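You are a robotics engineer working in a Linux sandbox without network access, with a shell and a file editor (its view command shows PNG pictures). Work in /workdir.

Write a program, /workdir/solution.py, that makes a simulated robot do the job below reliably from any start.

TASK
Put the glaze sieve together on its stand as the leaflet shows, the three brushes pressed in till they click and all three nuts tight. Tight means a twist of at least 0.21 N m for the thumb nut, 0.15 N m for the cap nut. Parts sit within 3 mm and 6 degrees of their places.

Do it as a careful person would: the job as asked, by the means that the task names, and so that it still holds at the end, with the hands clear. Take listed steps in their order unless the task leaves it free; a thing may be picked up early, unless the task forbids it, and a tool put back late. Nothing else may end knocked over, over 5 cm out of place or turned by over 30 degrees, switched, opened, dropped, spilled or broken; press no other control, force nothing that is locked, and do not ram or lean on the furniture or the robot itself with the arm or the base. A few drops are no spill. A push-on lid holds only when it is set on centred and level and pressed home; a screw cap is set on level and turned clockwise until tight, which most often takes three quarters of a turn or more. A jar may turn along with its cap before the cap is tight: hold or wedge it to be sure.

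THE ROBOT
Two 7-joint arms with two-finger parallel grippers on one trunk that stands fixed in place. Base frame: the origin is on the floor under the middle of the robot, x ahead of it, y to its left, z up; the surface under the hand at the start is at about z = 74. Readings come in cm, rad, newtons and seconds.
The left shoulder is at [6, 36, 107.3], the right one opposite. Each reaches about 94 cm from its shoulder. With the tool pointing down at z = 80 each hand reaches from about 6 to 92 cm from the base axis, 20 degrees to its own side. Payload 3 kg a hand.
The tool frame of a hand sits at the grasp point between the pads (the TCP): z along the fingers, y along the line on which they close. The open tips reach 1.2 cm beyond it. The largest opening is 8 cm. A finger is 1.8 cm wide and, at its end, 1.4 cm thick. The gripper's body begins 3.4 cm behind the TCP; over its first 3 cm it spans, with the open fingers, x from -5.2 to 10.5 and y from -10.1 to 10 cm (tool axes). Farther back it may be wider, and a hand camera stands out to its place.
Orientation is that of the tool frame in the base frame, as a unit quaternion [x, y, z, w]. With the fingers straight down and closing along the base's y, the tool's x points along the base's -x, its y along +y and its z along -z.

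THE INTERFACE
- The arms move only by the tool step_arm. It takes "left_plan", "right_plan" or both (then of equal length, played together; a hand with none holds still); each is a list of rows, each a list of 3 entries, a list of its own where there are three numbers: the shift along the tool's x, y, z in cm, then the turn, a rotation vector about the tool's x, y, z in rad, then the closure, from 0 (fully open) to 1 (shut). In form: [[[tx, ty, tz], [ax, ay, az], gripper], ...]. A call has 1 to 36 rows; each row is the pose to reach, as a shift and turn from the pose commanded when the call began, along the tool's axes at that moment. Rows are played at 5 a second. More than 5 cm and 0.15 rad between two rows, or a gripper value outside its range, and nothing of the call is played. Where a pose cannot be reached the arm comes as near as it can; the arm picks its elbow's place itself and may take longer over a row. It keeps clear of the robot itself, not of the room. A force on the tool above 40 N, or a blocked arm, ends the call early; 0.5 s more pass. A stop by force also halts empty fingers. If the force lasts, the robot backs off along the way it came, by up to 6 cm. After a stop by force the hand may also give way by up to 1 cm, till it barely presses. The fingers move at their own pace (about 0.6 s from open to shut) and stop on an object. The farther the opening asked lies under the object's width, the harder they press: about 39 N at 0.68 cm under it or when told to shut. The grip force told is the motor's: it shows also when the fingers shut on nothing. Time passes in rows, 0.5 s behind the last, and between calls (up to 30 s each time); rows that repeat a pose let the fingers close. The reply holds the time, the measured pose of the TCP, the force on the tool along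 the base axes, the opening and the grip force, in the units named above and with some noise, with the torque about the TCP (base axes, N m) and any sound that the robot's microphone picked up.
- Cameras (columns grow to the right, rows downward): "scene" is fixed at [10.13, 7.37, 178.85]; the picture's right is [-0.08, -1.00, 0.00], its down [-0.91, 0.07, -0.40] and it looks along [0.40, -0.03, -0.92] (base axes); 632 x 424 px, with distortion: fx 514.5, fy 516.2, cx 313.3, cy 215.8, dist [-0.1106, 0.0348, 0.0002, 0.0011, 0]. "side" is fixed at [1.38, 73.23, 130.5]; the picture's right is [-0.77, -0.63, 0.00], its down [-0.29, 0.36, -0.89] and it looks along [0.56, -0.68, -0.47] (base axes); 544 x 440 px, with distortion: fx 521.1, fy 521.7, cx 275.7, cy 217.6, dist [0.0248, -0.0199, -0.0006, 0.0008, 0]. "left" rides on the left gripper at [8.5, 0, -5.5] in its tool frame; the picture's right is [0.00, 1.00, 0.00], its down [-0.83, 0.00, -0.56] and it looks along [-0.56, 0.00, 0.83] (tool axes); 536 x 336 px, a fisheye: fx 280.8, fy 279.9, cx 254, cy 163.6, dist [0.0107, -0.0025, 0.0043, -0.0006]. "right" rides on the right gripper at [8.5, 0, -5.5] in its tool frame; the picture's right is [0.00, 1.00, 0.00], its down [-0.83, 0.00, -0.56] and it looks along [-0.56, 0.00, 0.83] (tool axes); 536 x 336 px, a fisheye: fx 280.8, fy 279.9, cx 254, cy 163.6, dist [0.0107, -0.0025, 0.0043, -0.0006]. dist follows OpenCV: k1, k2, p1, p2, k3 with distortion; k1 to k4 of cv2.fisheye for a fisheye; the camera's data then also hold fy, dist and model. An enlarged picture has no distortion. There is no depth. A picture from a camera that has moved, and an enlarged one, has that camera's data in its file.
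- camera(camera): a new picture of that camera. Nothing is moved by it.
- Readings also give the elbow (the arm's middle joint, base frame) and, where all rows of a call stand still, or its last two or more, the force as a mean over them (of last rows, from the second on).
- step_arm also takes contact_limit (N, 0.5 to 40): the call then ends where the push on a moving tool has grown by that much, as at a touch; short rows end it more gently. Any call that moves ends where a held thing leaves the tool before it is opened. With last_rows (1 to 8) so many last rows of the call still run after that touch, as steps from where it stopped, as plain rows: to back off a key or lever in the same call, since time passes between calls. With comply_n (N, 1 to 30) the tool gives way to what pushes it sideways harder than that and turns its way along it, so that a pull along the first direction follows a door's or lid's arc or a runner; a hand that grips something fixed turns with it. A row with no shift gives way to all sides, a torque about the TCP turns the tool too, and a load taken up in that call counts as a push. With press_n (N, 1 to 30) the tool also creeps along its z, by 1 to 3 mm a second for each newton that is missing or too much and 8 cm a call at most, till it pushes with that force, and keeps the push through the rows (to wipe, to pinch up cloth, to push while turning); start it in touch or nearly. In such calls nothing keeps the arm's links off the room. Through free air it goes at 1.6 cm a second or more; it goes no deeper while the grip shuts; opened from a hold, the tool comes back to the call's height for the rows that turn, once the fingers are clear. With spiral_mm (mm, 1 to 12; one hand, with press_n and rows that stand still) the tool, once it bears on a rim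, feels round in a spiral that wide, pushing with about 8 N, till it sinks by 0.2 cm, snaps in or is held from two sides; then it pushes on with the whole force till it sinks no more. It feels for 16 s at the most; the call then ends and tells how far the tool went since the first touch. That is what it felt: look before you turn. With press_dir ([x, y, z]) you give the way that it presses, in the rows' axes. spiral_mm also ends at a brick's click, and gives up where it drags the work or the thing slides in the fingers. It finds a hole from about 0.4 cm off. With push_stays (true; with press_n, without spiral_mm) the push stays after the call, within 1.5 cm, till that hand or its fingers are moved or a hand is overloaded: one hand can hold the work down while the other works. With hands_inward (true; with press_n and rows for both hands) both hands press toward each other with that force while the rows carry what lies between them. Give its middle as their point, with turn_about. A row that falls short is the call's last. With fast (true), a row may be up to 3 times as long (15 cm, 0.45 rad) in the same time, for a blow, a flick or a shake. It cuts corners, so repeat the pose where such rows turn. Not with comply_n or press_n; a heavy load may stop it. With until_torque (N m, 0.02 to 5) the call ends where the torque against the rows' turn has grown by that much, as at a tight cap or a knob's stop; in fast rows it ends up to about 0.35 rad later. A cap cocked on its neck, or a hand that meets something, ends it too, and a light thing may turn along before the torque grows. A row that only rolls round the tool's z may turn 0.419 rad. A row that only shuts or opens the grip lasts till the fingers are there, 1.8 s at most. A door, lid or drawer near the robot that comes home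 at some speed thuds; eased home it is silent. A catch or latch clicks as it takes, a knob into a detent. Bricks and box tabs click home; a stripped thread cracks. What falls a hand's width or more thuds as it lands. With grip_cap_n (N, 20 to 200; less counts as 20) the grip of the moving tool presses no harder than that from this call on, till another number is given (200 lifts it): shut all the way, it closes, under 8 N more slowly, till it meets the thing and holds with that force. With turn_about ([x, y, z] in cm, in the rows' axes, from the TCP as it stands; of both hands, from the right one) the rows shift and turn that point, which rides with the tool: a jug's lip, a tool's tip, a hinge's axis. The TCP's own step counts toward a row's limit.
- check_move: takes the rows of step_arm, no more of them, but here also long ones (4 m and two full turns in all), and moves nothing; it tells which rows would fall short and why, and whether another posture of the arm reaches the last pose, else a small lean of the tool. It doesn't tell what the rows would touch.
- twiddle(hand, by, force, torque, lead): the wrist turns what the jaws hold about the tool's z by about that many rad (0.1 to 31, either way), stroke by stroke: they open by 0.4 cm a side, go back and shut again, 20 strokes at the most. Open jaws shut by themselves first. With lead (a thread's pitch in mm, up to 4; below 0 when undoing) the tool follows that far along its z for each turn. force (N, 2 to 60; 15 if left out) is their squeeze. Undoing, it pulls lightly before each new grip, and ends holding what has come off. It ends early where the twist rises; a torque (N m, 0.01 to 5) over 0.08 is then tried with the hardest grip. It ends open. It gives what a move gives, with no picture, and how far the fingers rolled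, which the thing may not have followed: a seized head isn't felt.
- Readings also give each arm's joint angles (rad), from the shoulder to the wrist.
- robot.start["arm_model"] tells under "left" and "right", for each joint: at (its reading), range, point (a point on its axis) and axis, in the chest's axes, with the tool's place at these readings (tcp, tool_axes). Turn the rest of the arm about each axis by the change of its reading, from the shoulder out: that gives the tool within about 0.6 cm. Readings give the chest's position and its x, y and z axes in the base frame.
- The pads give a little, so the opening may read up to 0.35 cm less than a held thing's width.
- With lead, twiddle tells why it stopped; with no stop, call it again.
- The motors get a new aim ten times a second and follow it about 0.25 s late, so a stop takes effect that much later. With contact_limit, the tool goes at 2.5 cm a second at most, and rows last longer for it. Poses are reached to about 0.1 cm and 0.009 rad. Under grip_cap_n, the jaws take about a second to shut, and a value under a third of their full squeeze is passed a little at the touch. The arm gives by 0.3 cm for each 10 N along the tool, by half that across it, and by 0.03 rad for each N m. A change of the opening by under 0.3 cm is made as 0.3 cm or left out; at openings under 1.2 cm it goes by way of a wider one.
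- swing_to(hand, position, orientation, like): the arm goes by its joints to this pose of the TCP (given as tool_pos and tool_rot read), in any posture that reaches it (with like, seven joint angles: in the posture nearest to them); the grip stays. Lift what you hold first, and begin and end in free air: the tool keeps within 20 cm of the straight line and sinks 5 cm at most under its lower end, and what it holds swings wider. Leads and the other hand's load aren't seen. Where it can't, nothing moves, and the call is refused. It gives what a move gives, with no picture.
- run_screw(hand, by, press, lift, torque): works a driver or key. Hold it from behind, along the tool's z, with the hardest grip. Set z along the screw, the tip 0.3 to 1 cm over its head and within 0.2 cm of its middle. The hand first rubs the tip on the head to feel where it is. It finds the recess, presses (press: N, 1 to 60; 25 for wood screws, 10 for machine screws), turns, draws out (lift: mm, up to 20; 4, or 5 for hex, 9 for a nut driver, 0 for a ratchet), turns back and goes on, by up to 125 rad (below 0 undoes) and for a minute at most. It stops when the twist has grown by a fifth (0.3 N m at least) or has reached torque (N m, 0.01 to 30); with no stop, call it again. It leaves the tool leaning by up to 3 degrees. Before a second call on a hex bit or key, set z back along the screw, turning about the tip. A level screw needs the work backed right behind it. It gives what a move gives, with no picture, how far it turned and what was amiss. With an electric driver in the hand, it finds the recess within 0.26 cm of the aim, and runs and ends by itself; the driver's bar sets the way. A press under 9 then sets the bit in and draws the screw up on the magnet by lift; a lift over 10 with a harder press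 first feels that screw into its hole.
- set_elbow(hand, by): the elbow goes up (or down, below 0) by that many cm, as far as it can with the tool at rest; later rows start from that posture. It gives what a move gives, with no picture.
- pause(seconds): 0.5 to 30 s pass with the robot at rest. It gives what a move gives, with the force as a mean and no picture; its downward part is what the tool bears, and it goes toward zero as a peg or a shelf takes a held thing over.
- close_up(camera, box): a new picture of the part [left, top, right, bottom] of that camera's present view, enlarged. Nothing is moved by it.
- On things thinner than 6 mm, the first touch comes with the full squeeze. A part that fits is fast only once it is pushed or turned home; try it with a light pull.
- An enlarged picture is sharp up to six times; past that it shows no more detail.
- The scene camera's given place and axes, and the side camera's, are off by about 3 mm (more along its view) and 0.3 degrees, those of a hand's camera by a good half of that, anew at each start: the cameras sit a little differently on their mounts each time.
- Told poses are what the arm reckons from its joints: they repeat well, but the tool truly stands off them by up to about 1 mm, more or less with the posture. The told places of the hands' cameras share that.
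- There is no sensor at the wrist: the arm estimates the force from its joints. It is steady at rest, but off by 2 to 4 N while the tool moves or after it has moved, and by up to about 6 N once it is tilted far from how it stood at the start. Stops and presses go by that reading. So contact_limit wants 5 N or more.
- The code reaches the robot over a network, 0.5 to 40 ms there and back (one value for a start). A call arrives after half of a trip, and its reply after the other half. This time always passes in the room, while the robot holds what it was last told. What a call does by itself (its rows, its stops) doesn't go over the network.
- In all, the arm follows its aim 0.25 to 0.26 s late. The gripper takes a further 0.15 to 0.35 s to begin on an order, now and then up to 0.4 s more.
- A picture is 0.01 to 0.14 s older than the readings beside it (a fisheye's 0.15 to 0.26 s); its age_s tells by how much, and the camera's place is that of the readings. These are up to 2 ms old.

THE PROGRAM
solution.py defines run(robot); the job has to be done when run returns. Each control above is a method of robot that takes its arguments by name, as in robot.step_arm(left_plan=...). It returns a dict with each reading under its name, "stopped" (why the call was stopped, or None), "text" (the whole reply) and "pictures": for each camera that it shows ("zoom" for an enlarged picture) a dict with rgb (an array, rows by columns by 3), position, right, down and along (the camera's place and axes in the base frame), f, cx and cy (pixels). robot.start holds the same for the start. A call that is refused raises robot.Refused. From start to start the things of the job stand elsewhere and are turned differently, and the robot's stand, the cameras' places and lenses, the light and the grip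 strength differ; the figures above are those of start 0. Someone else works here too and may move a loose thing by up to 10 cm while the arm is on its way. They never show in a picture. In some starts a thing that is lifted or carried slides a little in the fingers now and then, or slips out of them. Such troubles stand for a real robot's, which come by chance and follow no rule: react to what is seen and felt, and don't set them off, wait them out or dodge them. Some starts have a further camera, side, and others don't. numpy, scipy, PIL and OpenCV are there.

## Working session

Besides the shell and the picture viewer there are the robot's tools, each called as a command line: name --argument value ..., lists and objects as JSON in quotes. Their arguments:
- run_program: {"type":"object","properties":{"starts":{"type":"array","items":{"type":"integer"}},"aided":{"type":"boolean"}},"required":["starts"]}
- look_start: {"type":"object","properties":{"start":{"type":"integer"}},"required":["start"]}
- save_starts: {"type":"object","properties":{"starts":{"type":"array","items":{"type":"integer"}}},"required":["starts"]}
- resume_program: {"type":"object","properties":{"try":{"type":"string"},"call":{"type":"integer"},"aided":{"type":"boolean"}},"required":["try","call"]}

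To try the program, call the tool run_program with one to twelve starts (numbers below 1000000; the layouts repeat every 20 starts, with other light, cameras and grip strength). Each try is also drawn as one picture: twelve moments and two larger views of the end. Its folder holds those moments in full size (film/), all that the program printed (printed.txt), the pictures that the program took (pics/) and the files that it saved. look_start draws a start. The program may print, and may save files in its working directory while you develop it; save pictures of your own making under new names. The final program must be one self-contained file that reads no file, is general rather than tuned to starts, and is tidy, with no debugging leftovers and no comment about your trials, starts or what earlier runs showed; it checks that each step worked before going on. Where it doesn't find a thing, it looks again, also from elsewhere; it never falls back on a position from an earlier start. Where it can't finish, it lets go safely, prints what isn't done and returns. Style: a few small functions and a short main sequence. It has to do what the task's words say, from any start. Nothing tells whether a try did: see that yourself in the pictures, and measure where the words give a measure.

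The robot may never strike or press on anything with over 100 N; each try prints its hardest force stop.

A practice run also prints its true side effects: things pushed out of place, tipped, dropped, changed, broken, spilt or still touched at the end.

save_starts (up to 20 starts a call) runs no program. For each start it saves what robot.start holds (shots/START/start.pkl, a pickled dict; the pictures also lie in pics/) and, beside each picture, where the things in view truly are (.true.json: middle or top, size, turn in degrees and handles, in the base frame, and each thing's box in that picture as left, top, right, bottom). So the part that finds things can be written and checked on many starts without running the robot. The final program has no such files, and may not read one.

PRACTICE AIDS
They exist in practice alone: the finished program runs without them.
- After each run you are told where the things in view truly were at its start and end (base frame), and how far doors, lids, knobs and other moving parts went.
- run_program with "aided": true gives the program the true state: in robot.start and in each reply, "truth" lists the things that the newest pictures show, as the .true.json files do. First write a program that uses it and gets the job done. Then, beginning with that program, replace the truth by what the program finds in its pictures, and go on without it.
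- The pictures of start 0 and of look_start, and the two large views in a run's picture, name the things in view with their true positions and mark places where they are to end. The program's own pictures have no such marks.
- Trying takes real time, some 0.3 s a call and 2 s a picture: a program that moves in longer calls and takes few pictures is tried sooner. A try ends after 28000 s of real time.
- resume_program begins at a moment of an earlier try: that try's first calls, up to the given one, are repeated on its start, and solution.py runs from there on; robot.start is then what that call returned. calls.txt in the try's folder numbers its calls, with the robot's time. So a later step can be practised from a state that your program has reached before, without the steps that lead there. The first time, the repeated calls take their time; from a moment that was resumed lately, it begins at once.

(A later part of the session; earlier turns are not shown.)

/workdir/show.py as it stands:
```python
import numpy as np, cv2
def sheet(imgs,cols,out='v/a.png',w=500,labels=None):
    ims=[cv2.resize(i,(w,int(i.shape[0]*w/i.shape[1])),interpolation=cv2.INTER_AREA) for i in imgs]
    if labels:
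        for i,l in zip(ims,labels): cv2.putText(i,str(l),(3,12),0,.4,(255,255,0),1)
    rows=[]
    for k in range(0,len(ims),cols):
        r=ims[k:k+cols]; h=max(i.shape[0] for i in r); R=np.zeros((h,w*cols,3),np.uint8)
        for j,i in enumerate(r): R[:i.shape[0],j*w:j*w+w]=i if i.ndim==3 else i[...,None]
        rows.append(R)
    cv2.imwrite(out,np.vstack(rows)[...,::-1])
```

```bash
cd /workdir && cat src/c_arm.py
```

```text
# ---------------------------------------------------------------- the arms

class Skyline:
    """The height of the things over each spot: a hand that stays above it can come and go straight up."""
    CELL, SIZE = 0.2, 1200
    MARGINS = {1.6: 0, 0.8: 1, 0.4: 3}

    def __init__(self, things):
        top = np.full((self.SIZE, self.SIZE), TABLE, np.float32)
        for shape, frame in things:
            points = moved(frame, shape.surface())
            np.maximum.at(top, self.index(points), points[:, 2])
        self.tops = {margin: cv2.dilate(top, cv2.getStructuringElement(
            cv2.MORPH_ELLIPSE, (2 * round(margin / self.CELL) + 1,) * 2)) for margin in self.MARGINS}

    def index(self, points):
        return tuple(np.clip(np.rint(points[:, :2] / self.CELL + self.SIZE / 2), 0, self.SIZE - 1).astype(int).T)

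    def room(self, points, margin=1.6):
        """How far the points could sink, with a margin to all sides."""
        return (points[:, 2] - self.tops[margin][self.index(points)]).min()

    def tightness(self, points):
        return next((cost for margin, cost in self.MARGINS.items() if self.room(points, margin) > 0.08), np.inf)


class Arm:
    def __init__(self, robot, side, readings, sounds):
        self.robot, self.side, self.readings, self.sounds = robot, side, readings, sounds
        self.sign = 1 if side == "left" else -1
        self.shoulder = np.array([6, 36 * self.sign, 107.3])
        self.home = pose((35, 55 * self.sign, 110), 0, 180)
        self.lens, self.lens_frame = robot.camera(camera=side)["pictures"][side], self.frame
        self.correction, self.tint = pose(), colour_cast(self.lens)
        self.closure = float(np.clip(1 - self.width / 8, 0, 1))
        self.load, self.held, self.least_width = None, None, 0

    @property
    def frame(self):
        frame = pose(self.readings[self.side + "_tool_pos"])
        frame[:3, :3] = Rotation.from_quat(self.readings[self.side + "_tool_rot"]).as_matrix()
        return frame

    @property
    def width(self):
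        return self.readings[self.side + "_width"]

    @property
    def body(self):
        return gripper(round(self.width, 1)), self.frame

    def call(self, control, **arguments):
        reply = getattr(self.robot, control)(**arguments)
        self.readings.update(reply)
        self.sounds += [line for line in reply["text"].splitlines() if line.startswith("heard")]
        return reply

    def twist(self, place, yaw):
        """How far the wrist is turned from the middle of its range."""
        return wrap(yaw - bearing(place - self.shoulder) + 45 * self.sign)

    def upright(self, place, twist=0):
        """The pose with the fingers straight down and the wrist turned so far from the middle of its range."""
        return pose(place, twist - self.twist(place, 0), 180)

    def coordinates(self, frame):
        """A hand pose as x, y, z, yaw, roll and lean, with the yaw inside the wrist's range."""
        place = frame[:3, 3]
        yaw, roll, tilt = Rotation.from_matrix(frame[:3, :3]).as_euler("ZXY", degrees=True)
        return np.r_[place, self.twist(place, yaw) - self.twist(place, 0), roll, wrap(tilt - 180)]

    def strain(self, frame):
        """How awkward a hand pose is for this arm."""
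        twist = abs(self.twist(frame[:3, 3], yaw_of(frame)))
        wrist, forearm, _ = self.wrist_joint(frame)
        stretch = norm(wrist - self.shoulder)
        if twist > 152 or stretch > 70:
            return np.inf
        straightness = np.interp(forearm @ frame[:3, 2], (0.9, 1), (0, 3 * (stretch > 50)))
        return (twist / 130) ** 2 + max(0, stretch - 53, 34 - stretch) ** 2 / 65 + straightness

    def wrist_joint(self, frame):
        """For a hand pose: where the wrist is, and the directions of the forearm and of the wrist's axle."""
        way = moved(frame, (0, 0, -20.7)) - self.shoulder
        forearm = pose(yaw=bearing(way), tilt=108 - norm(way[:2]))[:3, 0]
        axle = unit(np.cross(forearm, frame[:3, 2]))
        return self.shoulder + way + 8.8 * np.cross(axle, frame[:3, 2]), forearm, axle

    def wrist(self, frame):
        """Points on the wrist and the forearm for a hand pose; they stand out toward the other arm."""
        middle, forearm, axle = self.wrist_joint(frame)
        return middle - WRIST.surface(1.5) @ [forearm, np.cross(axle, forearm), axle * self.sign]

    def line(self, start, goal, step=4.0, turn=7.0):
        a, b = self.coordinates(start), self.coordinates(goal)
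        count = int(max(norm((b - a)[:3]) / step, abs(b - a)[3:].sum() / turn)) + 1
        way = np.linspace(a, b, count + 1)[1:]
        frames = np.array([pose(place) for place in way[:, :3]])
        frames[:, :3, :3] = Rotation.from_euler("ZXY", way[:, 3:] + (0, 0, 180), degrees=True).as_matrix()
        return list(frames)

    def plan(self, frames):
        rows, last = [], np.zeros(3)
        for step in inv(self.frame) @ np.array(frames):
            turn = Rotation.from_matrix(step[:3, :3]).as_rotvec()
            last = turn + unit(turn) * 2 * np.pi * round((last - turn) @ unit(turn) / (2 * np.pi))
            rows.append([step[:3, 3].tolist(), last.tolist(), self.closure])
        return {self.side + "_plan": rows}

    def reaches(self, *goals):
        frames = [f for a, b in zip((self.frame, *goals), goals) for f in self.line(a, b, 20, 30)]
        with suppress(self.robot.Refused):
            return "fall short" not in self.robot.check_move(**self.plan(frames))["text"]

    def follow(self, frames, **options):
        """Goes through the poses. Tells whether the hand got to the last one without being stopped."""
        for start in range(0, len(frames), 36):
            stopped = self.call("step_arm", **self.plan(frames[start:start + 36]), **options)["stopped"]
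            if self.load and ("left the tool" in (stopped or "") or self.width < self.least_width):
                name, self.load = self.load.name, None
                raise Trouble(f"the {name} slipped out of the fingers")
            if stopped:
                return False
        return True

    def move(self, *goals, step=4.0, **options):
        frames = [f for a, b in zip((self.frame, *goals), goals) for f in self.line(a, b, step)]
        if not self.follow(frames, **options) or gap(self.frame, goals[-1]) > 1.5:
            raise Trouble(f"the {self.side} hand was held up on its way")

    def creep(self, goal):
        self.move(goal, step=0.5, contact_limit=12)

    def settle(self, goal):
        self.creep(goal)
        for _ in range(5):
            miss = (goal - self.frame)[:3, 3]
            if norm(miss * (1, 1, 0.4)) > 0.05:
                self.follow([pose(0.6 * miss) @ self.frame])

    def lower(self, depth, force):
        """Pushes down, with this force at the most, and lets the push off."""
        goal = raised(self.frame, -depth)
        if self.follow(self.line(self.frame, goal, 0.15), contact_limit=force):
            self.follow([raised(self.frame, self.frame[2, 3] - goal[2, 3])])

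    def travel(self, goal, sky):
        """Goes over the skyline to the goal, or to a pose straight above it."""
        points = self.body[0].surface()
        if self.load:
            points = np.r_[points, moved(self.held, self.load.shape.surface())]
        way = [self.frame, *self.line(self.frame, goal, 1.5 if self.load else 2.5)]
        heights = [f[2, 3] + (1.5 if self.load else 3) - sky.room(np.r_[moved(f, points), self.wrist(f)]) for f in way]
        heights[0], heights[-1] = max(heights[0], way[0][2, 3]), max(heights[-1], goal[2, 3])
        heights = [max(heights[max(i - 1, 0):i + 2]) for i in range(len(way))]
        heights = np.minimum(np.maximum.accumulate(heights), np.maximum.accumulate(heights[::-1])[::-1])
        way = [raised(f, height - f[2, 3]) for f, height in zip(way, heights)]
        self.move(way[0], step=1.5)
        self.move(*way[1:], step=3)

    def open(self, width):
        self.load, self.closure = None, 1 - width / 8
        self.follow([self.frame] * 3)

    def grasp(self, kind, part, width):
        self.closure = 1
        self.follow([self.frame] * 4)
        if abs(self.width - width) > 0.3 + 0.05 * width:
            raise Trouble(f"the fingers missed the {kind.name}")
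        self.load, self.held, self.least_width = kind, inv(self.frame) @ part, self.width / 2

    def view(self, point=None, radius=0):
        """A picture from the hand's camera: all of it, or enlarged round a point."""
        self.call("pause", seconds=0.5)
        if point is None:
            data = self.robot.camera(camera=self.side)["pictures"][self.side]
        else:
            part = Picture(self.lens, self.frame @ inv(self.lens_frame)).box(point, radius)
            data = self.robot.close_up(camera=self.side, box=part)["pictures"]["zoom"]
        return Picture(data, self.frame @ self.correction @ inv(self.frame), self.tint)

    def calibrate(self):
        """Learns how the camera sits on its mount from where it sees the finger pads."""
        for width in (4.5, 6, 3):
            self.open(width)
            picture = self.view(self.frame[:3, 3], width / 2 + 2.5)
            seen, share = fit(picture, pads(self.width), self.frame, (0.2,) * 3 + (0.15,) * 3, pivot=pose(picture.eye))
            if share > 0.55:
                self.correction = inv(seen) @ self.frame
                return
        raise Trouble(f"the {self.side} camera does not show the fingers")
```

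```bash
cd /workdir && sed -n 1,340p src/d_job.py
```

```text
# ---------------------------------------------------------------- the bench

SURE = 0.55
PARTS = ["screen", "rotor", *["brush"] * 3, "hopper", "bridge", "bush", *["thumb nut"] * 2, "crank", "cap nut"]


@dataclass(eq=False)
class Part:
    kind: Kind
    frame: np.ndarray

    @property
    def middle(self):
        return moved(self.frame, self.kind.shape.middle)

    @property
    def top(self):
        return moved(self.frame, self.kind.shape.surface())[:, 2].max()


def on_table(point):
    return np.array([point[0], point[1], TABLE])


class Bench:
    """The two arms and what is known of the things before them."""

    def __init__(self, robot):
        self.robot, self.sounds, readings = robot, [], dict(robot.start)
        self.arms = [Arm(robot, side, readings, self.sounds) for side in ("left", "right")]
        self.correction = pose()
        self.stand = self.leaflet = self.scene = None
        self.loose, self.mounted, self.spots, self.tried = [], [], [], []

    def things(self, *but):
        fixed = [(shape, frame) for shape, frame in ((STAND, self.stand), (LEAFLET, self.leaflet)) if frame is not None]
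        return fixed + [(part.kind.shape, part.frame) for part in self.mounted + self.loose if part not in but]

    def sky(self, *but, more=()):
        margin = [] if self.leaflet is None else [(LEAFLET, self.leaflet @ pose((-0.6, 0, 0.3)))]
        return Skyline([*self.things(*but), *margin, *more])

    def part(self, name):
        return next(part for part in self.mounted if part.kind.name == name)

    def heard(self, *words):
        return any(word in sound for word in words for sound in self.sounds)

    def other(self, arm):
        return self.arms[1 - self.arms.index(arm)]

    def park(self, *arms):
        for arm in arms or self.arms:
            if gap(arm.frame, arm.home) > 3:
                arm.travel(arm.home, self.sky())

    def bring(self, arm, goal):
        """Takes a hand to a pose, coming down on it with care."""
        self.park(self.other(arm))
        arm.travel(goal, self.sky())
        above = raised(goal, arm.frame[2, 3] - goal[2, 3])
        if gap(above, goal) > 0.5:
            arm.move(above)
        arm.creep(goal)

    def overview(self, point=None, radius=0):
        """A picture from the scene camera: all of it, or enlarged round a point."""
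        if point is None:
            data = self.scene = self.robot.camera(camera="scene")["pictures"]["scene"]
        else:
            part = Picture(self.scene, self.correction).box(point, radius)
            data = self.robot.close_up(camera="scene", box=part)["pictures"]["zoom"]
        return Picture(data, self.correction, colour_cast(self.scene))

    def viewpoints(self, centre):
        """Cameras to search with, one after the other: the scene camera, then the hands' from all round."""
        self.park()
        yield self.overview, centre, 55, []
        for x, y in ((12, 8), (12, -8), (-14, -8), (-14, 8), (0, 30), (0, -30)):
            arm, spot = self.arms[y < 0], centre + (x, y, 0)
            with suppress(Trouble):
                self.park(self.other(arm))
                arm.open(8)
                arm.travel(pose(spot + (0, 0, 30), bearing(spot - arm.shoulder), 150) @ pose((-5, 0, 0)), self.sky())
            yield arm.view, spot, 22, [arm.body]

    def find_fixture(self, name, shape, centre, reach):
        turns = [pose(yaw=yaw) for yaw in np.arange(-32, 32, 50 / shape.radius)]
        for view, _, _, hand in self.viewpoints(on_table((58, 0))):
            best = 0, None
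            for match, frame in scan(view(), shape, turns, centre, reach)[:3]:
                with suppress(Trouble):
                    close = view(moved(frame, shape.middle), shape.radius + 1)
                    frame, share = fit(close, shape, frame, (0.4, 0.4, 0, 0, 0, 1.5), hand)
                    best = max(best, (match + share, frame), key=first)
            if best[0] > 0.7:
                return best[1]
        raise Trouble(f"the {name} is nowhere to be seen")

    def measure_stand(self):
        """Takes the stand's place from a hand's camera, and with it the error of the scene camera."""
        arm = self.arms[int(self.stand[1, 3] < 0)]
        for yaw in (0, 40, -40):
            self.bring(arm, self.stand @ pose(yaw=yaw) @ pose((5, 0, 24), 0, 180))
            frame, share = fit(arm.view(moved(self.stand, (0, 0, 8)), 15), STAND, self.stand, (0.6, 0.6, 0, 0, 0, 1), [arm.body])
            if share > 0.5:
                self.correction = pose(frame[:3, 3] - self.stand[:3, 3])
                self.stand, self.leaflet = frame, self.correction @ self.leaflet
                return
        raise Trouble("the stand can't be made out from near by")

    def sightings(self, view, whole, kind, count, centre, reach, things):
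        """Looks closely at the likeliest places of a kind of part."""
        tried = []
        for _, frame in islice(candidates(whole, kind.shape, kind.turns(), centre, reach, things), 40):
            spot = moved(frame, kind.shape.middle)
            if len(tried) < count + 3 and all(norm(spot - other) > 2.5 for other in tried):
                tried.append(spot)
                with suppress(Trouble):
                    sure, frame = recognise(view(spot, kind.shape.radius + 5), kind, on_table(spot), 3, things)
                    if sure > SURE:
                        yield sure, Part(kind, frame)

    def survey(self, needed=None):
        """Finds the parts that are not on the stand yet."""
        wanted = Counter(PARTS) - Counter(part.kind.name for part in self.mounted)
        missing, seen = wanted, []
        for view, centre, reach, hand in self.viewpoints(self.stand[:3, 3]):
            whole, things = view(), self.things(*self.loose) + hand
            for name in missing:
                seen += self.sightings(view, whole, KINDS[name], wanted[name], centre, reach, things)
            missing, self.loose = wanted.copy(), []
            for _, part in sorted(seen, key=first, reverse=True):
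                if missing[part.kind.name] and distance_to(self.things(), part.middle) > 0.85:
                    self.loose.append(part)
                    missing -= Counter([part.kind.name])
            if not missing:
                return
        if needed and missing[needed] == wanted[needed]:
            raise Trouble(f"the {needed} is nowhere to be seen")

    def free_spot(self, part):
        """An open place between those where the parts lay, which both hands reach."""
        others = np.vstack([moved(frame, shape.surface())[:, :2] for shape, frame in self.things(part)])

        def merit(spot):
            stretch = max(norm((spot - arm.shoulder)[:2]) for arm in self.arms)
            return min(norm(others - spot[:2], axis=1).min(), 13) - max(stretch - 66, 0) / 2
        return max(self.spots, key=merit)


def get_ready(bench):
    bench.park()
    bench.stand = bench.find_fixture("stand", STAND, on_table((58, 0)), 28)
    bench.leaflet = bench.find_fixture("leaflet", LEAFLET, bench.stand[:3, 3] + (22, 0, 0), 18)
    for arm in bench.arms:
        arm.calibrate()
    bench.measure_stand()
    bench.survey()
    bench.spots = [on_table((a.middle + b.middle) / 2) for a, b in combinations(bench.loose, 2)]


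# ---------------------------------------------------------------- picking up and setting down

@dataclass(eq=False)
class Plan:
    cost: float
    part: Part
    arm: Arm
    grip: Grip
    pick: np.ndarray
    place: np.ndarray = None


def hand_options(bench, sky, frames, grip):
    """For a part in each of these poses: the arms that can hold it so, with the cost and the hand's pose."""
    body = gripper(grip.opening)
    for hand in (frame @ grip.hand for frame in frames):
        if abs(hand[2, 1]) > 0.15 or hand[2, 2] > -0.5:
            continue
        hand = above_table(hand, grip)
        if sky.room(moved(hand, body.surface(3)), 0.4) < 0:
            continue
        if (tightness := sky.tightness(moved(hand, body.surface(0.7)))) == np.inf:
            continue
        for arm in bench.arms:
            if (strain := arm.strain(hand)) < np.inf and sky.room(wrist := arm.wrist(hand), 0.8) > 0.1:
                yield tightness + strain + np.interp(sky.room(wrist), (0, 1, 4), (5, 1, 0)), arm, hand


def above_table(hand, grip):
    lowest = moved(hand, gripper(grip.opening).surface(0.7))[:, 2].min()
    return raised(hand, max(0, TABLE + 0.18 - lowest))


def ways_to_take(bench, sky, part, fitting=False):
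    """The ways to take hold of a part, the easiest first. One that has failed counts as harder."""
    def on_part(hand):
        pad = moved(inv(part.frame) @ hand, (0, 0, 0.6))
        return (pad > part.kind.shape.low).all() and (pad < part.kind.shape.high).all()

    def repeats(hand):
        return sum(gap(hand, old) < 2 and norm((hand - old)[:3, :3]) < 0.8 for old in bench.tried)

    return sorted((Plan(cost + grip.cost + gap(arm.frame, hand) / 100 + repeats(hand), part, arm, grip, hand)
                   for grip in part.kind.grips if grip.fitting or not fitting
                   for cost, arm, hand in hand_options(bench, sky, part.kind.alike(part.frame), grip)
                   if on_part(hand)), key=by_cost)


def ways_to_carry(bench, sky, part, targets, fitting=False):
    """The ways to take a part to one of the target poses, the easiest first."""
    places = lru_cache(None)(lambda grip: sorted(hand_options(bench, sky, targets, grip), key=first))
    plans = (replace(plan, cost=plan.cost + cost, place=hand) for plan in ways_to_take(bench, sky, part, fitting)
             for cost, _, hand in [option for option in places(plan.grip) if option[1] is plan.arm][:2])
    return sorted(islice(plans, 150), key=by_cost)


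def in_reach(bench, plans):
    for plan in plans[:40]:
        bench.park(bench.other(plan.arm))
        if plan.arm.reaches(raised(plan.pick, 15), plan.pick, raised(plan.pick, 15), raised(plan.place, 10), plan.place):
            return plan


def plan_to_seat(bench, part, seat):
    return in_reach(bench, ways_to_carry(bench, bench.sky(part), part, part.kind.alike(seat), True))


def plan_to_open_spot(bench, part, seat=None):
    """A plan to stand a part in the open: a quarter turn more upright, or turned so that it can go to its seat."""
    kind, sky, spot = part.kind, bench.sky(part), bench.free_spot(part)
    tilt, spin = 90 * (tilt_of(part.frame) > 135), bearing(part.frame[2, :2] * (-1, 1))
    targets = [pose(spot, yaw) @ kind.lying(0, tilt, spin) for yaw in range(0, 360, 20)]
    if seat is not None and kind.period:
        targets = [target for target in targets if ways_to_carry(bench, sky, Part(kind, target), kind.alike(seat), True)]
    return in_reach(bench, ways_to_carry(bench, sky, part, targets))


def plan_to_make_room(bench, part):
    """A plan to move a neighbour that keeps the hands from a part."""
    for other in sorted(bench.loose, key=lambda other: norm(other.middle - part.middle) - other.kind.shape.radius)[:4]:
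        if other is not part and ways_to_take(bench, bench.sky(part, other), part):
            if plan := plan_to_open_spot(bench, other):
                return plan


def look_at(bench, arm, part):
    """Finds a loose part again with the hand's camera. Gives how far it is from where it was thought."""
    others, before = [*bench.things(part), arm.body], part.frame
    for reach in (2, 11):
        picture = arm.view(part.middle, part.kind.shape.radius + reach)
        sure, frame = recognise(picture, part.kind, on_table(part.middle), reach, others)
        if sure > SURE:
            part.frame = nearest_spin(part.kind, frame, before)
            return norm(moved(part.frame - before, part.kind.shape.surface()), axis=1).max()
    raise Trouble(f"the {part.kind.name} is not where it was")


def nearest_spin(kind, frame, like):
    """The pose, among those that are the same for this kind of part, which is turned most like another."""
    turn = (inv(frame) @ like)[:2, :2]
    spin = bearing((turn[0, 0] + turn[1, 1], turn[1, 0] - turn[0, 1]))
    return frame @ pose(yaw=spin - wrap(spin, kind.period) if kind.period else spin)


def pick_up(bench, plan):
    """Takes hold of the part, unless it turns out to lie elsewhere."""
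    arm, part, hold = plan.arm, plan.part, inv(plan.part.frame) @ plan.pick
    hover = part.top + 1.5 - moved(plan.pick, gripper(plan.grip.opening).surface())[:, 2].min()
    bench.tried.append(plan.pick)
    arm.open(plan.grip.opening)
    bench.bring(arm, raised(plan.pick, hover))
    if look_at(bench, arm, part) > 0.6:
        bench.tried.pop()
        return False
    pick = above_table(part.frame @ hold, plan.grip)
    arm.creep(raised(pick, hover - 1))
    arm.settle(pick)
    arm.grasp(part.kind, part.frame, plan.grip.width)
    bench.loose.remove(part)
    return True


def let_go(arm, opening):
    """Opens the fingers and lifts the hand off. Gives the part as it was left."""
    part = Part(arm.load, arm.frame @ arm.held)
    arm.open(opening)
    arm.move(raised(arm.frame, max(part.top + 3 - arm.frame[2, 3], 2)), step=0.8)
    return part


def stand_down(bench, arm, place):
    """Leaves the held part on the table."""
    def height(hand):
        return moved(hand @ arm.held, arm.load.shape.surface())[:, 2].min() - TABLE
    bench.bring(arm, raised(place, max(1.2 - height(place), 1)))
    arm.lower(height(arm.frame) + 0.1, 7)
    bench.loose.append(let_go(arm, arm.width + 1.4))
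    look_at(bench, arm, bench.loose[-1])


def plan_to_slide(bench, part, seat):
    """A plan to draw a flat part over the table, under the finger tips, to where a hand can take it."""
    kind, sky, plans = part.kind, bench.sky(part), []
    sole = kind.shape.surface()[kind.shape.surface()[:, 2] < 0.1] + (0, 0, 0.2)
    for shift in sorted(product(range(-36, 37, 3), range(-6, 7, 2), [0]), key=norm)[1:]:
        way = [part.frame @ pose(at) for at in np.linspace(0, shift, int(norm(shift) / 2) + 2)]
        if len(plans) > 12 or gap(way[-1], bench.stand) > 42 or any(sky.room(moved(f, sole), 0.8) < 0 for f in way):
            continue
        onward = ways_to_carry(bench, sky, Part(kind, way[-1]), kind.alike(seat), True)
        for grip in grips(2, kind.shape.high[2], (-20, 0, 20), yaws=range(0, 360, 15)) if onward else ():
            options = [{arm: cost for cost, arm, _ in hand_options(bench, sky, [f], grip)} for f in way]
            plans += [Plan(max(costs[arm] for costs in options) + grip.cost + 2 * onward[0].cost + norm(shift) / 6,
                           part, arm, grip, way[0] @ grip.hand, way[-1] @ grip.hand)
                      for arm in bench.arms if all(arm in costs for costs in options)]
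    return in_reach(bench, sorted(plans, key=by_cost))


def slide(bench, plan):
    arm, part = plan.arm, plan.part
    arm.open(plan.grip.opening)
    bench.bring(arm, raised(plan.pick, 2))
    if look_at(bench, arm, part) < 1:
        arm.lower(2.2, 6)
        arm.follow(arm.line(arm.frame, raised(plan.place, (arm.frame - plan.place)[2, 3]), 0.7),
                   press_n=7, press_dir=(-arm.frame[2, :3]).tolist())
        part.frame = pose((arm.frame - plan.pick)[:3, 3] * (1, 1, 0)) @ part.frame
        arm.move(raised(arm.frame, 4), step=1)
        look_at(bench, arm, part)


def restand(bench, plan):
    if pick_up(bench, plan):
        stand_down(bench, plan.arm, plan.place)


def fetch(bench, name, seat):
```

```bash
cd /workdir && sed -n 341,700p src/d_job.py; cat src/hooks.py hooks.py 2>/dev/null; cat ex/drop.py ex/quick.py; cat lg build.sh
```

```text
    """Ends with such a part in a hand, in a grip that serves to set it in."""
    def any_plan(planner, *more):
        parts = sorted((part for part in bench.loose if part.kind.name == name), key=lambda part: gap(part.frame, seat))
        return next(filter(None, (planner(bench, part, *more) for part in parts)), None)

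    for _ in range(10):
        if plan := any_plan(plan_to_seat, seat):
            if pick_up(bench, plan):
                return plan
        elif plan := any_plan(plan_to_open_spot, seat):
            restand(bench, plan)
        elif name == "bridge" and (plan := any_plan(plan_to_slide, seat)):
            slide(bench, plan)
        elif plan := any_plan(plan_to_make_room):
            restand(bench, plan)
        else:
            break
    raise Trouble(f"no hand can get at the {name}")


def bring_forward(bench):
    """Stands in the open those small parts that no hand could get at once the sieve has grown."""
    for part in [part for part in bench.loose if part.kind.shape.radius < 5]:
        earlier = PARTS[:PARTS.index(part.kind.name)]
        gone = [other for other in bench.loose if other.kind.name in earlier]
        sky = bench.sky(part, *gone, more=[(OUTLINES[name], bench.stand) for name in OUTLINES if name in earlier])
        for _ in range(4):
            if not gone or part not in bench.loose or any(plan.cost < 5.5 for plan in ways_to_take(bench, sky, part)):
                break
            if not (plan := plan_to_open_spot(bench, part) or plan_to_make_room(bench, part)):
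                break
            restand(bench, plan)


# ---------------------------------------------------------------- setting parts in

@dataclass(eq=False)
class Seat:
    """Where a part goes: on which thing, and where on it as seen from above."""
    shape: Shape
    base: np.ndarray
    offset: np.ndarray
    play: float

    def target(self, kind):
        frame = self.base @ self.offset
        return pose((frame[0, 3], frame[1, 3], TABLE + kind.seat), yaw_of(frame))


def find_seat(bench, arm, picture, seat, part):
    others = [thing for thing in bench.things() if thing[0] is not seat.shape] + [arm.body, part]
    with suppress(Trouble):
        base, share = fit(picture, seat.shape, seat.base, (0.1, 0.1, 0, 0, 0, seat.play), others)
        if share > 0.4:
            seat.base = base


def aim(bench, arm, seat):
    """Sees the held part and its seat in one picture. Gives the hand's pose with the part home."""
    kind, part = arm.load, arm.frame @ arm.held
    entry = raised(seat.target(kind), kind.rise)[:3, 3]
    picture = arm.view((entry + moved(part, kind.shape.middle)) / 2, kind.shape.radius + (6 if kind.shape is BRUSH else 2.5))
    upright = pose(arm.frame[:3, 3], yaw_of(arm.frame))
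    seen, share = fit(picture, kind.shape, part, (0.12, 0.06, 0.25, 1, 3, 1.5), [*bench.things(), arm.body], upright)
    if share < 0.45:
        raise Trouble(f"the {kind.name} has shifted in the fingers")
    arm.held = inv(arm.frame) @ seen
    find_seat(bench, arm, picture, seat, (kind.shape, seen))
    return nearest_spin(kind, seat.target(kind), seen) @ inv(arm.held)


def set_in(bench, plan, seat):
    arm, kind, goal = plan.arm, plan.arm.load, plan.place

    def is_in():
        return arm.frame[2, 3] - goal[2, 3] < min(kind.rise / 2, 0.55)

    bench.bring(arm, raised(goal, kind.rise + 1.6))
    for again in (False, True, True):
        goal = aim(bench, arm, seat)
        arm.creep(raised(goal, kind.rise + 0.7))
        goal = aim(bench, arm, seat)
        arm.settle(raised(goal, kind.rise + 0.35))
        arm.lower(kind.rise + 0.6, 10)
        if again and not is_in():
            arm.follow([arm.frame] * 10, press_n=9, spiral_mm=3, press_dir=(-arm.frame[2, :3]).tolist())
        if is_in():
            return
        arm.move(raised(goal, kind.rise + 1.6), step=0.5)
    raise Trouble(f"the {kind.name} does not go in")


def check_seated(bench, arm, part, seat):
    """Looks, from more than one side if need be, whether a part that was let go sits in its place."""
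    kind, place = part.kind, arm.frame[:3, 3]
    for turn in (None, -60, 60):
        if turn:
            bench.bring(arm, arm.upright(place + (0, 0, 6), turn))
        picture = arm.view(part.middle, kind.shape.radius + (5 if kind.shape is BRUSH else 1.5))
        if kind.shape is BRUSH:
            find_seat(bench, arm, picture, seat, (kind.shape, part.frame))
        target = nearest_spin(kind, seat.target(kind), part.frame)
        seen, share = fit(picture, kind.shape, target, (0.15, 0.15, 0.2, 2, 2, 2), [*bench.things(), arm.body])
        if share > 0.4 and gap(seen, target) < 0.4 and tilt_of(seen) < 9:
            part.frame = target
            return
    raise Trouble(f"the {kind.name} does not sit in its place")


def mount(bench, name, on=None, at=(0, 0), yaw=0, finish=None):
    """Sets a part onto the stand or onto a part that is there; `finish` is done before the hand lets go."""
    for tries_left in range(5, -1, -1):
        base = bench.part(on) if on else None
        seat = Seat(base.kind.shape if on else STAND, base.frame if on else bench.stand, pose((*at, 0), yaw),
                    4 if on == "rotor" else 0.3)
        try:
            bring_forward(bench)
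            plan = fetch(bench, name, seat.target(KINDS[name]))
            bench.sounds.clear()
            set_in(bench, plan, seat)
            if finish:
                finish(bench, plan.arm, seat)
            part = let_go(plan.arm, plan.grip.opening)
            check_seated(bench, plan.arm, part, seat)
            if base:
                base.frame = seat.base
            bench.mounted.append(part)
            bench.tried.clear()
            return plan.arm, part
        except Trouble as trouble:
            if not tries_left:
                raise
            print(f"{trouble}; looking again")
            free_hands(bench)
            bench.survey(name)


def free_hands(bench):
    """Stands whatever is held on the table and takes both hands away."""
    for arm in bench.arms:
        if arm.load:
            spot = bench.free_spot(None)
            stand_down(bench, arm, pose(spot - (arm.frame @ arm.held)[:3, 3]) @ arm.frame)
        elif arm.closure == 1:
            arm.open(min(arm.width + 1.5, 8))
    bench.park()


# ---------------------------------------------------------------- the steps

def fit_brush(bench, ring):
    """Sets a brush into a ring of the rotor and presses it in with the shut fingers till it clicks.

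    The upright hand backs the shaft meanwhile: else the rotor tips and the screen takes the push.
    """
    placer, brush = mount(bench, "brush", on="rotor", at=ring)
    outward = bearing(brush.middle - bench.part("rotor").frame[:3, 3])
    above = pose(brush.frame[:3, 3] + (0, 0, 5.25), outward, 190)
    arm = min(bench.arms, key=lambda arm: arm.strain(above) + 2 * (arm is not placer))
    arm.open(0)
    bench.bring(arm, above)
    for inward, force in ((0.25, 22), (0.4, 28), (0.1, 32), (0.55, 32), (0.25, 34)):
        if not bench.heard("snap", "click"):
            arm.settle(pose(above[:3, 3] - inward * heading(outward), outward, 180))
            arm.lower(2.5, force)
            arm.move(raised(arm.frame, 0.6), above, step=0.5)
    if not bench.heard("snap", "click"):
        raise Trouble("the brush does not click")


def read_rotor(bench, arm):
    """Measures how the rotor is turned, which its rings and its square tell together."""
    rotor = bench.part("rotor")
    bench.bring(arm, bench.stand @ pose((0, 0, 22), 0, 180))
    picture = arm.view(rotor.middle, 7)
    others = [*bench.things(rotor), arm.body]
    fits = [fit(picture, ROTOR, rotor.frame @ pose(yaw=yaw), (0.1, 0.1, 0, 0, 0, 5), others) for yaw in range(0, 360, 15)]
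    rotor.frame = max(fits, key=itemgetter(1))[0]


def blocking_poses(bench, direction):
    """The way of a level hand whose open fingers go round the knob of a crank that points in this direction."""
    return [pose(bench.stand[:3, 3] + out * heading(direction) + (0, 0, up), direction + 180, 80)
            for out, up in ((19, 32), (19, 19.2), (11, 19.2), (5.8, 19.2))]


def turn_to_helper(bench, arm, seat):
    """Turns the crank that was just set on to where one hand can hold it while the other reaches the shaft."""
    now, axis = yaw_of(arm.frame @ arm.held), pose(seat.base[:3, 3])

    def effort(option):
        helper, turn = option
        turner = bench.other(helper)
        return (max(map(helper.strain, blocking_poses(bench, now + turn))) + abs(turn) / 150
                + turner.strain(turner.upright(arm.frame[:3, 3])))

    options = [(helper, (yaw_of(bench.stand) + helper.sign * side - now) % 360 - back)
               for helper, side, back in product(bench.arms, (58, 122), (0, 360))]
    for helper, turn in sorted(options, key=effort):
        turns = [axis @ pose(yaw=angle) @ inv(axis) for angle in np.linspace(0, turn, int(abs(turn) / 5) + 2)]
        twist = arm.twist(arm.frame[:3, 3], yaw_of(arm.frame)) + turn
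        if abs(twist) < 158 and helper.reaches(helper.home, *blocking_poses(bench, now + turn)):
            arm.move(*(step @ raised(arm.frame, 0.15) for step in turns))
            seat.base = turns[-1] @ seat.base
            return
    raise Trouble("no hand can hold the crank")


def close_on(bench, arm, nut):
    """Puts an upright, open hand round a nut that sits on its thread."""
    def hand():
        return arm.upright(nut.frame[:3, 3] + (0, 0, 1.5))
    if gap(arm.frame, hand()) > 1:
        arm.open(4.2)
        bench.bring(arm, raised(hand(), 2.5))
        find_nut(bench, arm, nut)
        arm.settle(raised(hand(), 2.5))
    arm.settle(hand())


def find_nut(bench, arm, nut):
    seen, share = fit(arm.view(nut.middle, 3.5), nut.kind.shape, nut.frame, (0.1, 0.1, 0.25, 0, 0, 0), [arm.body])
    if share < 0.4:
        raise Trouble(f"the {nut.kind.name} is not on its thread")
    nut.frame = seen


def tighten(bench, arm, nut, pitch, torque, height):
    for _ in range(8):
        close_on(bench, arm, nut)
        reply = arm.call("twiddle", hand=arm.side, by=15, force=15, torque=torque, lead=pitch)
        find_nut(bench, arm, nut)
        if "torque asked" in (reply["stopped"] or "") and nut.frame[2, 3] < TABLE + height + 0.25:
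            return
    raise Trouble(f"the {nut.kind.name} does not get tight")


def fit_thumb_nut(bench, side):
    arm, nut = mount(bench, "thumb nut", at=(0, side * POST))
    tighten(bench, bench.arms[side < 0], nut, pitch=1.25, torque=0.32, height=14.2)


def fit_crank(bench):
    arm = min(bench.arms, key=lambda arm: gap(arm.frame, bench.stand))
    read_rotor(bench, arm)
    mount(bench, "crank", on="rotor", yaw=-90, finish=turn_to_helper)


def fit_cap_nut(bench):
    """One hand turns the cap nut while the other keeps the crank from turning along."""
    _, nut = mount(bench, "cap nut", on="rotor")
    crank = bench.part("crank")
    direction = yaw_of(crank.frame)
    helper = bench.arms[int(wrap(direction - yaw_of(bench.stand)) < 0)]
    arm, way = bench.other(helper), blocking_poses(bench, direction)
    close_on(bench, arm, nut)
    helper.open(3.4)
    helper.move(*way[:3], step=2.5)
    try:
        helper.creep(way[3])
        helper.open(2.4)
        tighten(bench, arm, nut, pitch=1.0, torque=0.25, height=16.85)
    finally:
        helper.open(3.4)
        helper.move(way[2], step=1)
        helper.move(way[1], way[0], helper.home)
    point_crank(bench, arm, crank)


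def point_crank(bench, arm, crank):
    """Turns the crank by the cap nut till it points to the right, as in the leaflet's view from above."""
    seen, _ = fit(arm.view(crank.middle, 6), CRANK, crank.frame, (0.1, 0.1, 0.1, 0, 0, 4), [*bench.things(crank), arm.body])
    arm.call("twiddle", hand=arm.side, by=float(np.radians((yaw_of(seen) - yaw_of(bench.stand) + 88) % 360)), force=15)


STEPS = [
    ("screen", lambda bench: mount(bench, "screen")),
    ("rotor", lambda bench: mount(bench, "rotor", on="screen", yaw=yaw_of(bench.stand) + 60 - yaw_of(bench.part("screen").frame))),
    *((f"brush {n}", lambda bench, ring=ring: fit_brush(bench, ring)) for n, ring in enumerate(RINGS, 1)),
    ("hopper", lambda bench: mount(bench, "hopper", on="screen")),
    ("bridge", lambda bench: mount(bench, "bridge", yaw=90)),
    ("bush", lambda bench: mount(bench, "bush", on="bridge")),
    ("left thumb nut", lambda bench: fit_thumb_nut(bench, 1)),
    ("right thumb nut", lambda bench: fit_thumb_nut(bench, -1)),
    ("crank", fit_crank),
    ("cap nut", fit_cap_nut)]


def run(robot):
    bench, to_do = Bench(robot), list(STEPS)
    try:
        get_ready(bench)
        while to_do:
            to_do[0][1](bench)
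            to_do.pop(0)
        print("The sieve is together.")
    except (Trouble, robot.Refused) as trouble:
        print(f"Stopped: {trouble}. Not done: {', '.join(name for name, _ in to_do)}.")
    with suppress(Trouble, robot.Refused):
        free_hands(bench)


# ======== development hooks (not part of the final program)
import time as _t, pickle as _p, os as _os, traceback as _tb
np.set_printoptions(precision=2,suppress=True,linewidth=200)
_log=open('log.txt','w'); _T0=_t.time(); _N=[0]; _G={'depth':0}
def L(*a): print('%4d %4d'%(_t.time()-_T0,_G.get('sim',0)),*a,file=_log,flush=True)
def _f(F): return '%s y%.1f t%.1f'%(F[:3,3],wrap(yaw_of(F)),tilt_of(F))
_NAMES={id(v):k for k,v in list(globals().items()) if isinstance(v,Shape)}
_TN={'mesh screen':'SCREEN','brush rotor':'ROTOR','sieve hopper':'HOPPER','sieve bridge':'BRIDGE','brass bush':'BUSH','sieve crank':'CRANK','sieve brush':'BRUSH','thumb nut':'NUT','cap nut':'CAP'}
_fit=fit
def fit(picture,shape,frame,spread,others=(),pivot=None):
    G,s=_fit(picture,shape,frame,spread,others,pivot); n=_NAMES.get(id(shape),'pads'); who=_tb.extract_stack()[-2].name
    if not hasattr(picture,'n'):
        _N[0]+=1; picture.n=_N[0]; cv2.imwrite('p%03d.jpg'%picture.n,np.uint8(picture.rgb)[...,::-1],[1,93])
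    with open('fits.pkl','ab') as f: _p.dump(dict(n=picture.n,data={k:v for k,v in picture.data.items() if k!='rgb'},eye=picture.eye,axes=picture.axes,shape=n,frame=frame,spread=spread,pivot=pivot,out=G,share=s,who=who,truth=_G.get('truth'),
        others=[(_NAMES.get(id(a)) or float(2*a.solids[3].hull.points[:,1].min()),b) for a,b in others]),f)
    if who not in('recognise','read_rotor','<listcomp>','<genexpr>'):
        m=moved(G,shape.middle); tr=[t for t in _G.get('truth') or [] if _TN.get(t['name'])==n]; tr=min(tr,key=lambda t:norm(t['centre']-m)) if tr else None
        L('   fit',who,'p%03d'%picture.n,n,'%.2f'%s,_f(G),'d',G[:3,3]-frame[:3,3],'ERR %s y%d t%d'%(m-tr['centre'],tr['yaw'],tr['tilt']) if tr else '')
    return G,s
def _wrap(name,show):
    f=globals()[name]
    def g(*a,**k):
        try: r=f(*a,**k)
        except Trouble as e: L(name,'TROUBLE',e); raise
        L(name,show(r,*a)); return r
    globals()[name]=g
_wrap('recognise',lambda r,p,kind,c,reach,*a:'p%03d %s r%d %.2f %s'%(getattr(p,'n',0),kind.name,reach,r[0],_f(r[1]) if r[1] is not None else c))
_wrap('in_reach',lambda r,b,pl:'%s %d %s'%(_tb.extract_stack()[-3].name,len(pl),r and '%s %.1f %s %s %s'%(r.part.kind.name,r.cost,r.arm.side,r.arm.coordinates(r.pick).round(),r.arm.coordinates(r.place).round())))
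for _n in ('set_in','check_seated','look_at','pick_up','stand_down','fit_brush','slide','turn_to_helper','tighten','get_ready','free_hands'): _wrap(_n,lambda r,*a:'ok %.2f'%r if isinstance(r,float) else 'ok')
_wrap('aim',lambda r,b,arm,*a:'goal %s held %s'%(arm.coordinates(r),arm.held[:3,3]))
_wrap('read_rotor',lambda r,b,*a:_f(b.part('rotor').frame))
_mount=mount
def mount(bench,name,*a,**k):
    L('=== MOUNT',name,'call',_G['calls']); _G['bench']=bench; return _mount(bench,name,*a,**k)
class _Robot:
    def __init__(s,r): s.r=r; s.start=r.start; s.Refused=r.Refused; _G['calls']=0
    def __getattr__(s,name):
        def f(**k):
            _G['calls']+=1
            try: r=getattr(s.r,name)(**k)
            except s.r.Refused as e: L('REFUSED',name,e); raise
            _G['sim']=r.get('time_s',_G.get('sim',0))
            if name in('camera','close_up'): _G['truth']=r.get('truth')
            h=k.get('hand') or ('left' if 'left_plan' in k else 'right')
            if name=='step_arm':
                with open('joints.pkl','ab') as jf: _p.dump((h,r[h+'_tool_pos'],r[h+'_tool_rot'],r[h+'_joint angles'],r[h+'_elbow']),jf)
            extra=[l[:110] for l in r['text'].split('\n') if not l.startswith(('left_','right_','chest','time_s','stops so far','left joints','right joints','hardest press'))]
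            if name=='check_move':
                if 'short' in r['text']: L('  check',r['text'][:150])
            elif name in('step_arm','twiddle','pause') and (extra or k.get('press_n') or k.get('contact_limit',12)!=12):
                L(' ',name,_G['calls'],h,{a:b for a,b in k.items() if a in('contact_limit','press_n','by')},r[h+'_tool_pos'],'F',r[h+'_ft_force'],'w',r[h+'_width'],extra)
            return r
        return f
_run=run
def run(robot):
    _run(_Robot(robot)); print('real %d s'%(_t.time()-_T0))
def tighten(bench, arm, nut, pitch, torque, height): pass
def point_crank(bench, arm, crank): pass
_rng=np.random.default_rng(int(_t.time()*1e3)+_os.getpid()); _G['drop']=False; _G['budget']=None
_m2=mount
def mount(bench,name,*a,**k):
    _G['drop']=name; return _m2(bench,name,*a,**k)
_si=set_in
def set_in(bench,plan,seat):
    if _G['drop']==plan.part.kind.name: _G['drop']=False; _G['budget']=int(_rng.integers(2,14))
    return _si(bench,plan,seat)
_fo=Arm.follow
def _follow(s,frames,**o):
    n=_G['budget']
    if n is None or not s.load: return _fo(s,frames,**o)
    if len(frames)<n: _G['budget']=max(n-len(frames)-2,1); return _fo(s,frames,**o)
    _G['budget']=None; P=s.plan((list(frames[:n+2])+[frames[:n+2][-1]]*4)[:n+4]); rows=P[s.side+'_plan']
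    for r in rows[n-1:]: r[2]=1-(s.width+_rng.uniform(.3,.9))/8
    s.call('step_arm',**P); name=s.load.name; z=(s.frame@s.held)[2,3]; s.load=None
    s.closure=1-(s.width+.5)/8; _fo(s,[s.frame]*3); s.closure=1; _fo(s,[s.frame]*3)
    r=s.robot.camera(camera=s.side); T=[t for t in r['truth'] if name in t['name'] and (name=='rotor' or 'rotor' not in t['name'])]
    L('DROPPED',name,'from h%.1f'%(z-74),s.frame[:2,3],[(t['centre'],t['tilt']) for t in sorted(T,key=lambda t:norm(t['centre'][:2]-s.frame[:2,3]))[:1]])
    raise Trouble(f'the {name} slipped')
Arm.follow=_follow
_pr=print
def print(*a,**k):
    if k or 'looking again' not in a[0]: _pr(*a,**k)
def tighten(bench, arm, nut, pitch, torque, height):
    close_on(bench, arm, nut)
    arm.call("twiddle", hand=arm.side, by=3.5, force=15, torque=torque, lead=pitch)
    find_nut(bench, arm, nut)
    close_on(bench, arm, nut)
def point_crank(bench, arm, crank):
    fit(arm.view(crank.middle, 6), CRANK, crank.frame, (0.1, 0.1, 0.1, 0, 0, 4), [*bench.things(crank), arm.body])
#!/bin/sh
# lg RUN START [pattern-from] [n]: brief log
f=runs/$1_start$2/log.txt
awk -v p="$3" 'p==""||$0~p{on=1} on' $f | grep -v ' r3 ' | sed "s/the force on the tool changed by as much as was asked.*/CONTACT/; s/stopped in //; s/contact_limit/cl/; s/array//g; s/  */ /g; s/ hand would fall short//" | cut -c1-${W:-170} | head -${4:-60}
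#!/bin/sh
# ./build.sh dev -> with logging hooks (log.txt, pNNN.jpg, fits.pkl in the run folder); ./build.sh -> final
cd /workdir; cat src/a_geo.py src/b_vision.py src/c_arm.py src/d_job.py > solution.py
[ "$1" = dev ] && cat hooks.py $2 >> solution.py
python3 -m py_compile solution.py
```

```bash
cd /workdir && cat lib.py vf.py; for s in 103 109 112 115; do echo == $s; grep -n "DROPPED\|TROUBLE" runs/032_start$s/log.txt | cut -c1-200; done; ls runs/032_start109 | head -20; ls runs/032_start109/pics | tail -5
```

```text
import pickle,glob,time,sys
from show import sheet
from dev import load
for f in ('a_geo','b_vision'): exec(open(f'/workdir/src/{f}.py').read())
np.set_printoptions(precision=2,suppress=True,linewidth=160)
K=[0,1,3,4,5,6,8,9,13,15,18]
def data(k): return pickle.load(open(f'/workdir/data/{k}.pkl','rb'))
SH={'mesh screen':SCREEN,'brush rotor':ROTOR,'sieve hopper':HOPPER,'sieve bridge':BRIDGE,'brass bush':BUSH,'sieve crank':CRANK,'sieve brush':BRUSH,'thumb nut':NUT,'cap nut':CAP}
def tpose(t):
    F=pose(t['centre'][:2]+[t['foot_top_z'][0]],t['yaw'])
    if t['name']=='brush rotor': F=F@pose((0,-.82,0),90)
    if t['name']=='sieve crank': F=F@pose((-2.55,0,0))
    return F
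def H(pr):
    F=np.eye(4); F[:3,3],F[:3,:3]=pr; return F
def draw(pic,things,others=(),s=2,crop=False):
    im=cv2.resize(np.uint8(pic.rgb),None,fx=s,fy=s,interpolation=cv2.INTER_CUBIC); U=[]
    for sh,F in things:
        p,_=sh.edges(.1*sh.radius**.5,moved(inv(F),pic.eye)); p=moved(F,p); p=p[pic.frames(p)]; p=p[pic.unhidden(p,list(things)+list(others))]
        for u in (pic.project(p)+.5)*s-.5: cv2.circle(im,tuple(np.rint(u*8).astype(int)),9,(0,255,0),-1,cv2.LINE_AA,3); U.append(u)
    if crop and U:
        U=np.array(U); c=(U.min(0)+U.max(0))/2; r=np.ptp(U,axis=0).max()*.6; im=cv2.getRectSubPix(im,(int(2*r),int(2*r)),tuple(c))
    return im
def calib(k):
    D=data(k); C={}
    for h in ('left','right'):
        e=D[h][1]; F=H(e['pose']); p=Picture(e['zoom']); G,s=fit(p,pads(e['w']),F,(.2,.2,.2,.15,.15,.15),pivot=pose(p.eye)); C[h]=inv(G)@F
    return C
def handpose(d):
    r,dn,al=(np.array(d[k]) for k in ('right','down','along')); a=np.arctan2(.562,.827)
    x=-np.cos(a)*dn-np.sin(a)*al; z=-np.sin(a)*dn+np.cos(a)*al; R=np.c_[x,r,z]; return H((d['position']-R@[8.5,0,-5.5],R))
def loadall(p):
    out=[]
    with open(p,'rb') as f:
        while True:
            try: out.append(pickle.load(f))
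            except EOFError: return out
def runfits(run,k): return [dict(e,dir=f'/workdir/runs/{run}_start{k}') for e in loadall(f'/workdir/runs/{run}_start{k}/fits.pkl')]
def picof(e):
    p=Picture(dict(e['data'],rgb=cv2.imread(e['dir']+'/p%03d.jpg'%e['n'])[...,::-1])); p.eye,p.axes=e['eye'],e['axes']; return p
def othersof(e): return [(globals()[a] if isinstance(a,str) else gripper(round(a,1)),b) for a,b in e['others']]
# vf.py RUN START n n n ... : overlay best fit of each picture -> v/a.png  (n+'r' = raw)
from lib import *
E=runfits(sys.argv[1],sys.argv[2]); ims=[]; lab=[]
for a in sys.argv[3:]:
    es=[e for e in E if e['n']==int(a.rstrip('r'))]; best={}
    for e in es:
        if e['shape'] not in best or e['share']>best[e['shape']]['share']: best[e['shape']]=e
    ims.append(draw(picof(es[0]),[] if a[-1]=='r' else [(globals()[e['shape']],e['out']) for e in best.values() if e['shape']!='pads'],s=1)); lab.append(a+' '+' '.join('%s %.2f'%(e['shape'],e['share']) for e in best.values()))
n=len(ims); sheet(ims,min(n,4),'v/a.png',min(560,1280//min(n,4)),lab)
== 103
56: 149  100 DROPPED screen from h7.5 [51.86 20.05] [([51.8, 21.8, 75.8], 0)]
57: 149  100 set_in TROUBLE the screen slipped
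113: 290  217 DROPPED rotor from h2.2 [ 41.84 -19.92] [([40.9, -21.2, 78.9], 0)]
114: 290  217 set_in TROUBLE the rotor slipped
== 109
55: 143  101 DROPPED screen from h7.6 [52.85 33.67] [([52.6, 34.5, 75.8], 0)]
56: 143  101 set_in TROUBLE the screen slipped
111: 283  205 DROPPED rotor from h6.8 [50.42 -7.9 ] [([50.9, -8.0, 78.9], 0)]
112: 283  205 set_in TROUBLE the rotor slipped
165: 418  323 DROPPED brush from h7.4 [72.39 -3.08] [([74.2, -3.5, 75.3], 78)]
166: 418  323 set_in TROUBLE the brush slipped
219: 557  517 DROPPED brush from h1.5 [ 55.18 -20.99] [([53.1, -22.8, 75.3], 78)]
220: 557  517 set_in TROUBLE the brush slipped
250: 623  606 fit_brush TROUBLE the brush is nowhere to be seen
== 112
56: 175  137 DROPPED screen from h2.1 [52.12 17.04] [([51.2, 19.1, 75.8], 0)]
57: 175  137 set_in TROUBLE the screen slipped
112: 304  248 DROPPED rotor from h3.7 [ 47.63 -15.92] [([43.9, -19.9, 79.6], 23)]
113: 304  248 set_in TROUBLE the rotor slipped
== 115
52: 144   94 DROPPED screen from h1.4 [43.03 28.51] [([43.0, 28.6, 75.8], 0)]
53: 144   94 set_in TROUBLE the screen slipped
109: 281  196 DROPPED rotor from h9.3 [41.3  -7.83] [([38.5, -10.3, 78.9], 0)]
110: 281  196 set_in TROUBLE the rotor slipped
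163: 410  307 DROPPED brush from h9.9 [58.7   8.78] [([61.0, 9.1, 75.3], 78)]
164: 410  307 set_in TROUBLE the brush slipped
217: 542  476 DROPPED brush from h3.8 [ 50.94 -19.61] [([51.4, -22.6, 75.7], 0)]
218: 542  476 set_in TROUBLE the brush slipped
293: 715  707 fit_brush TROUBLE the brush is nowhere to be seen
calls.txt
film
film.png
fits.pkl
joints.pkl
log.txt
p001.jpg
p002.jpg
p003.jpg
p004.jpg
p005.jpg
p006.jpg
p007.jpg
p008.jpg
p009.jpg
p010.jpg
p011.jpg
p012.jpg
p013.jpg
p014.jpg
502_left.png
509_right.json
509_right.png
511_zoom.json
511_zoom.png
```

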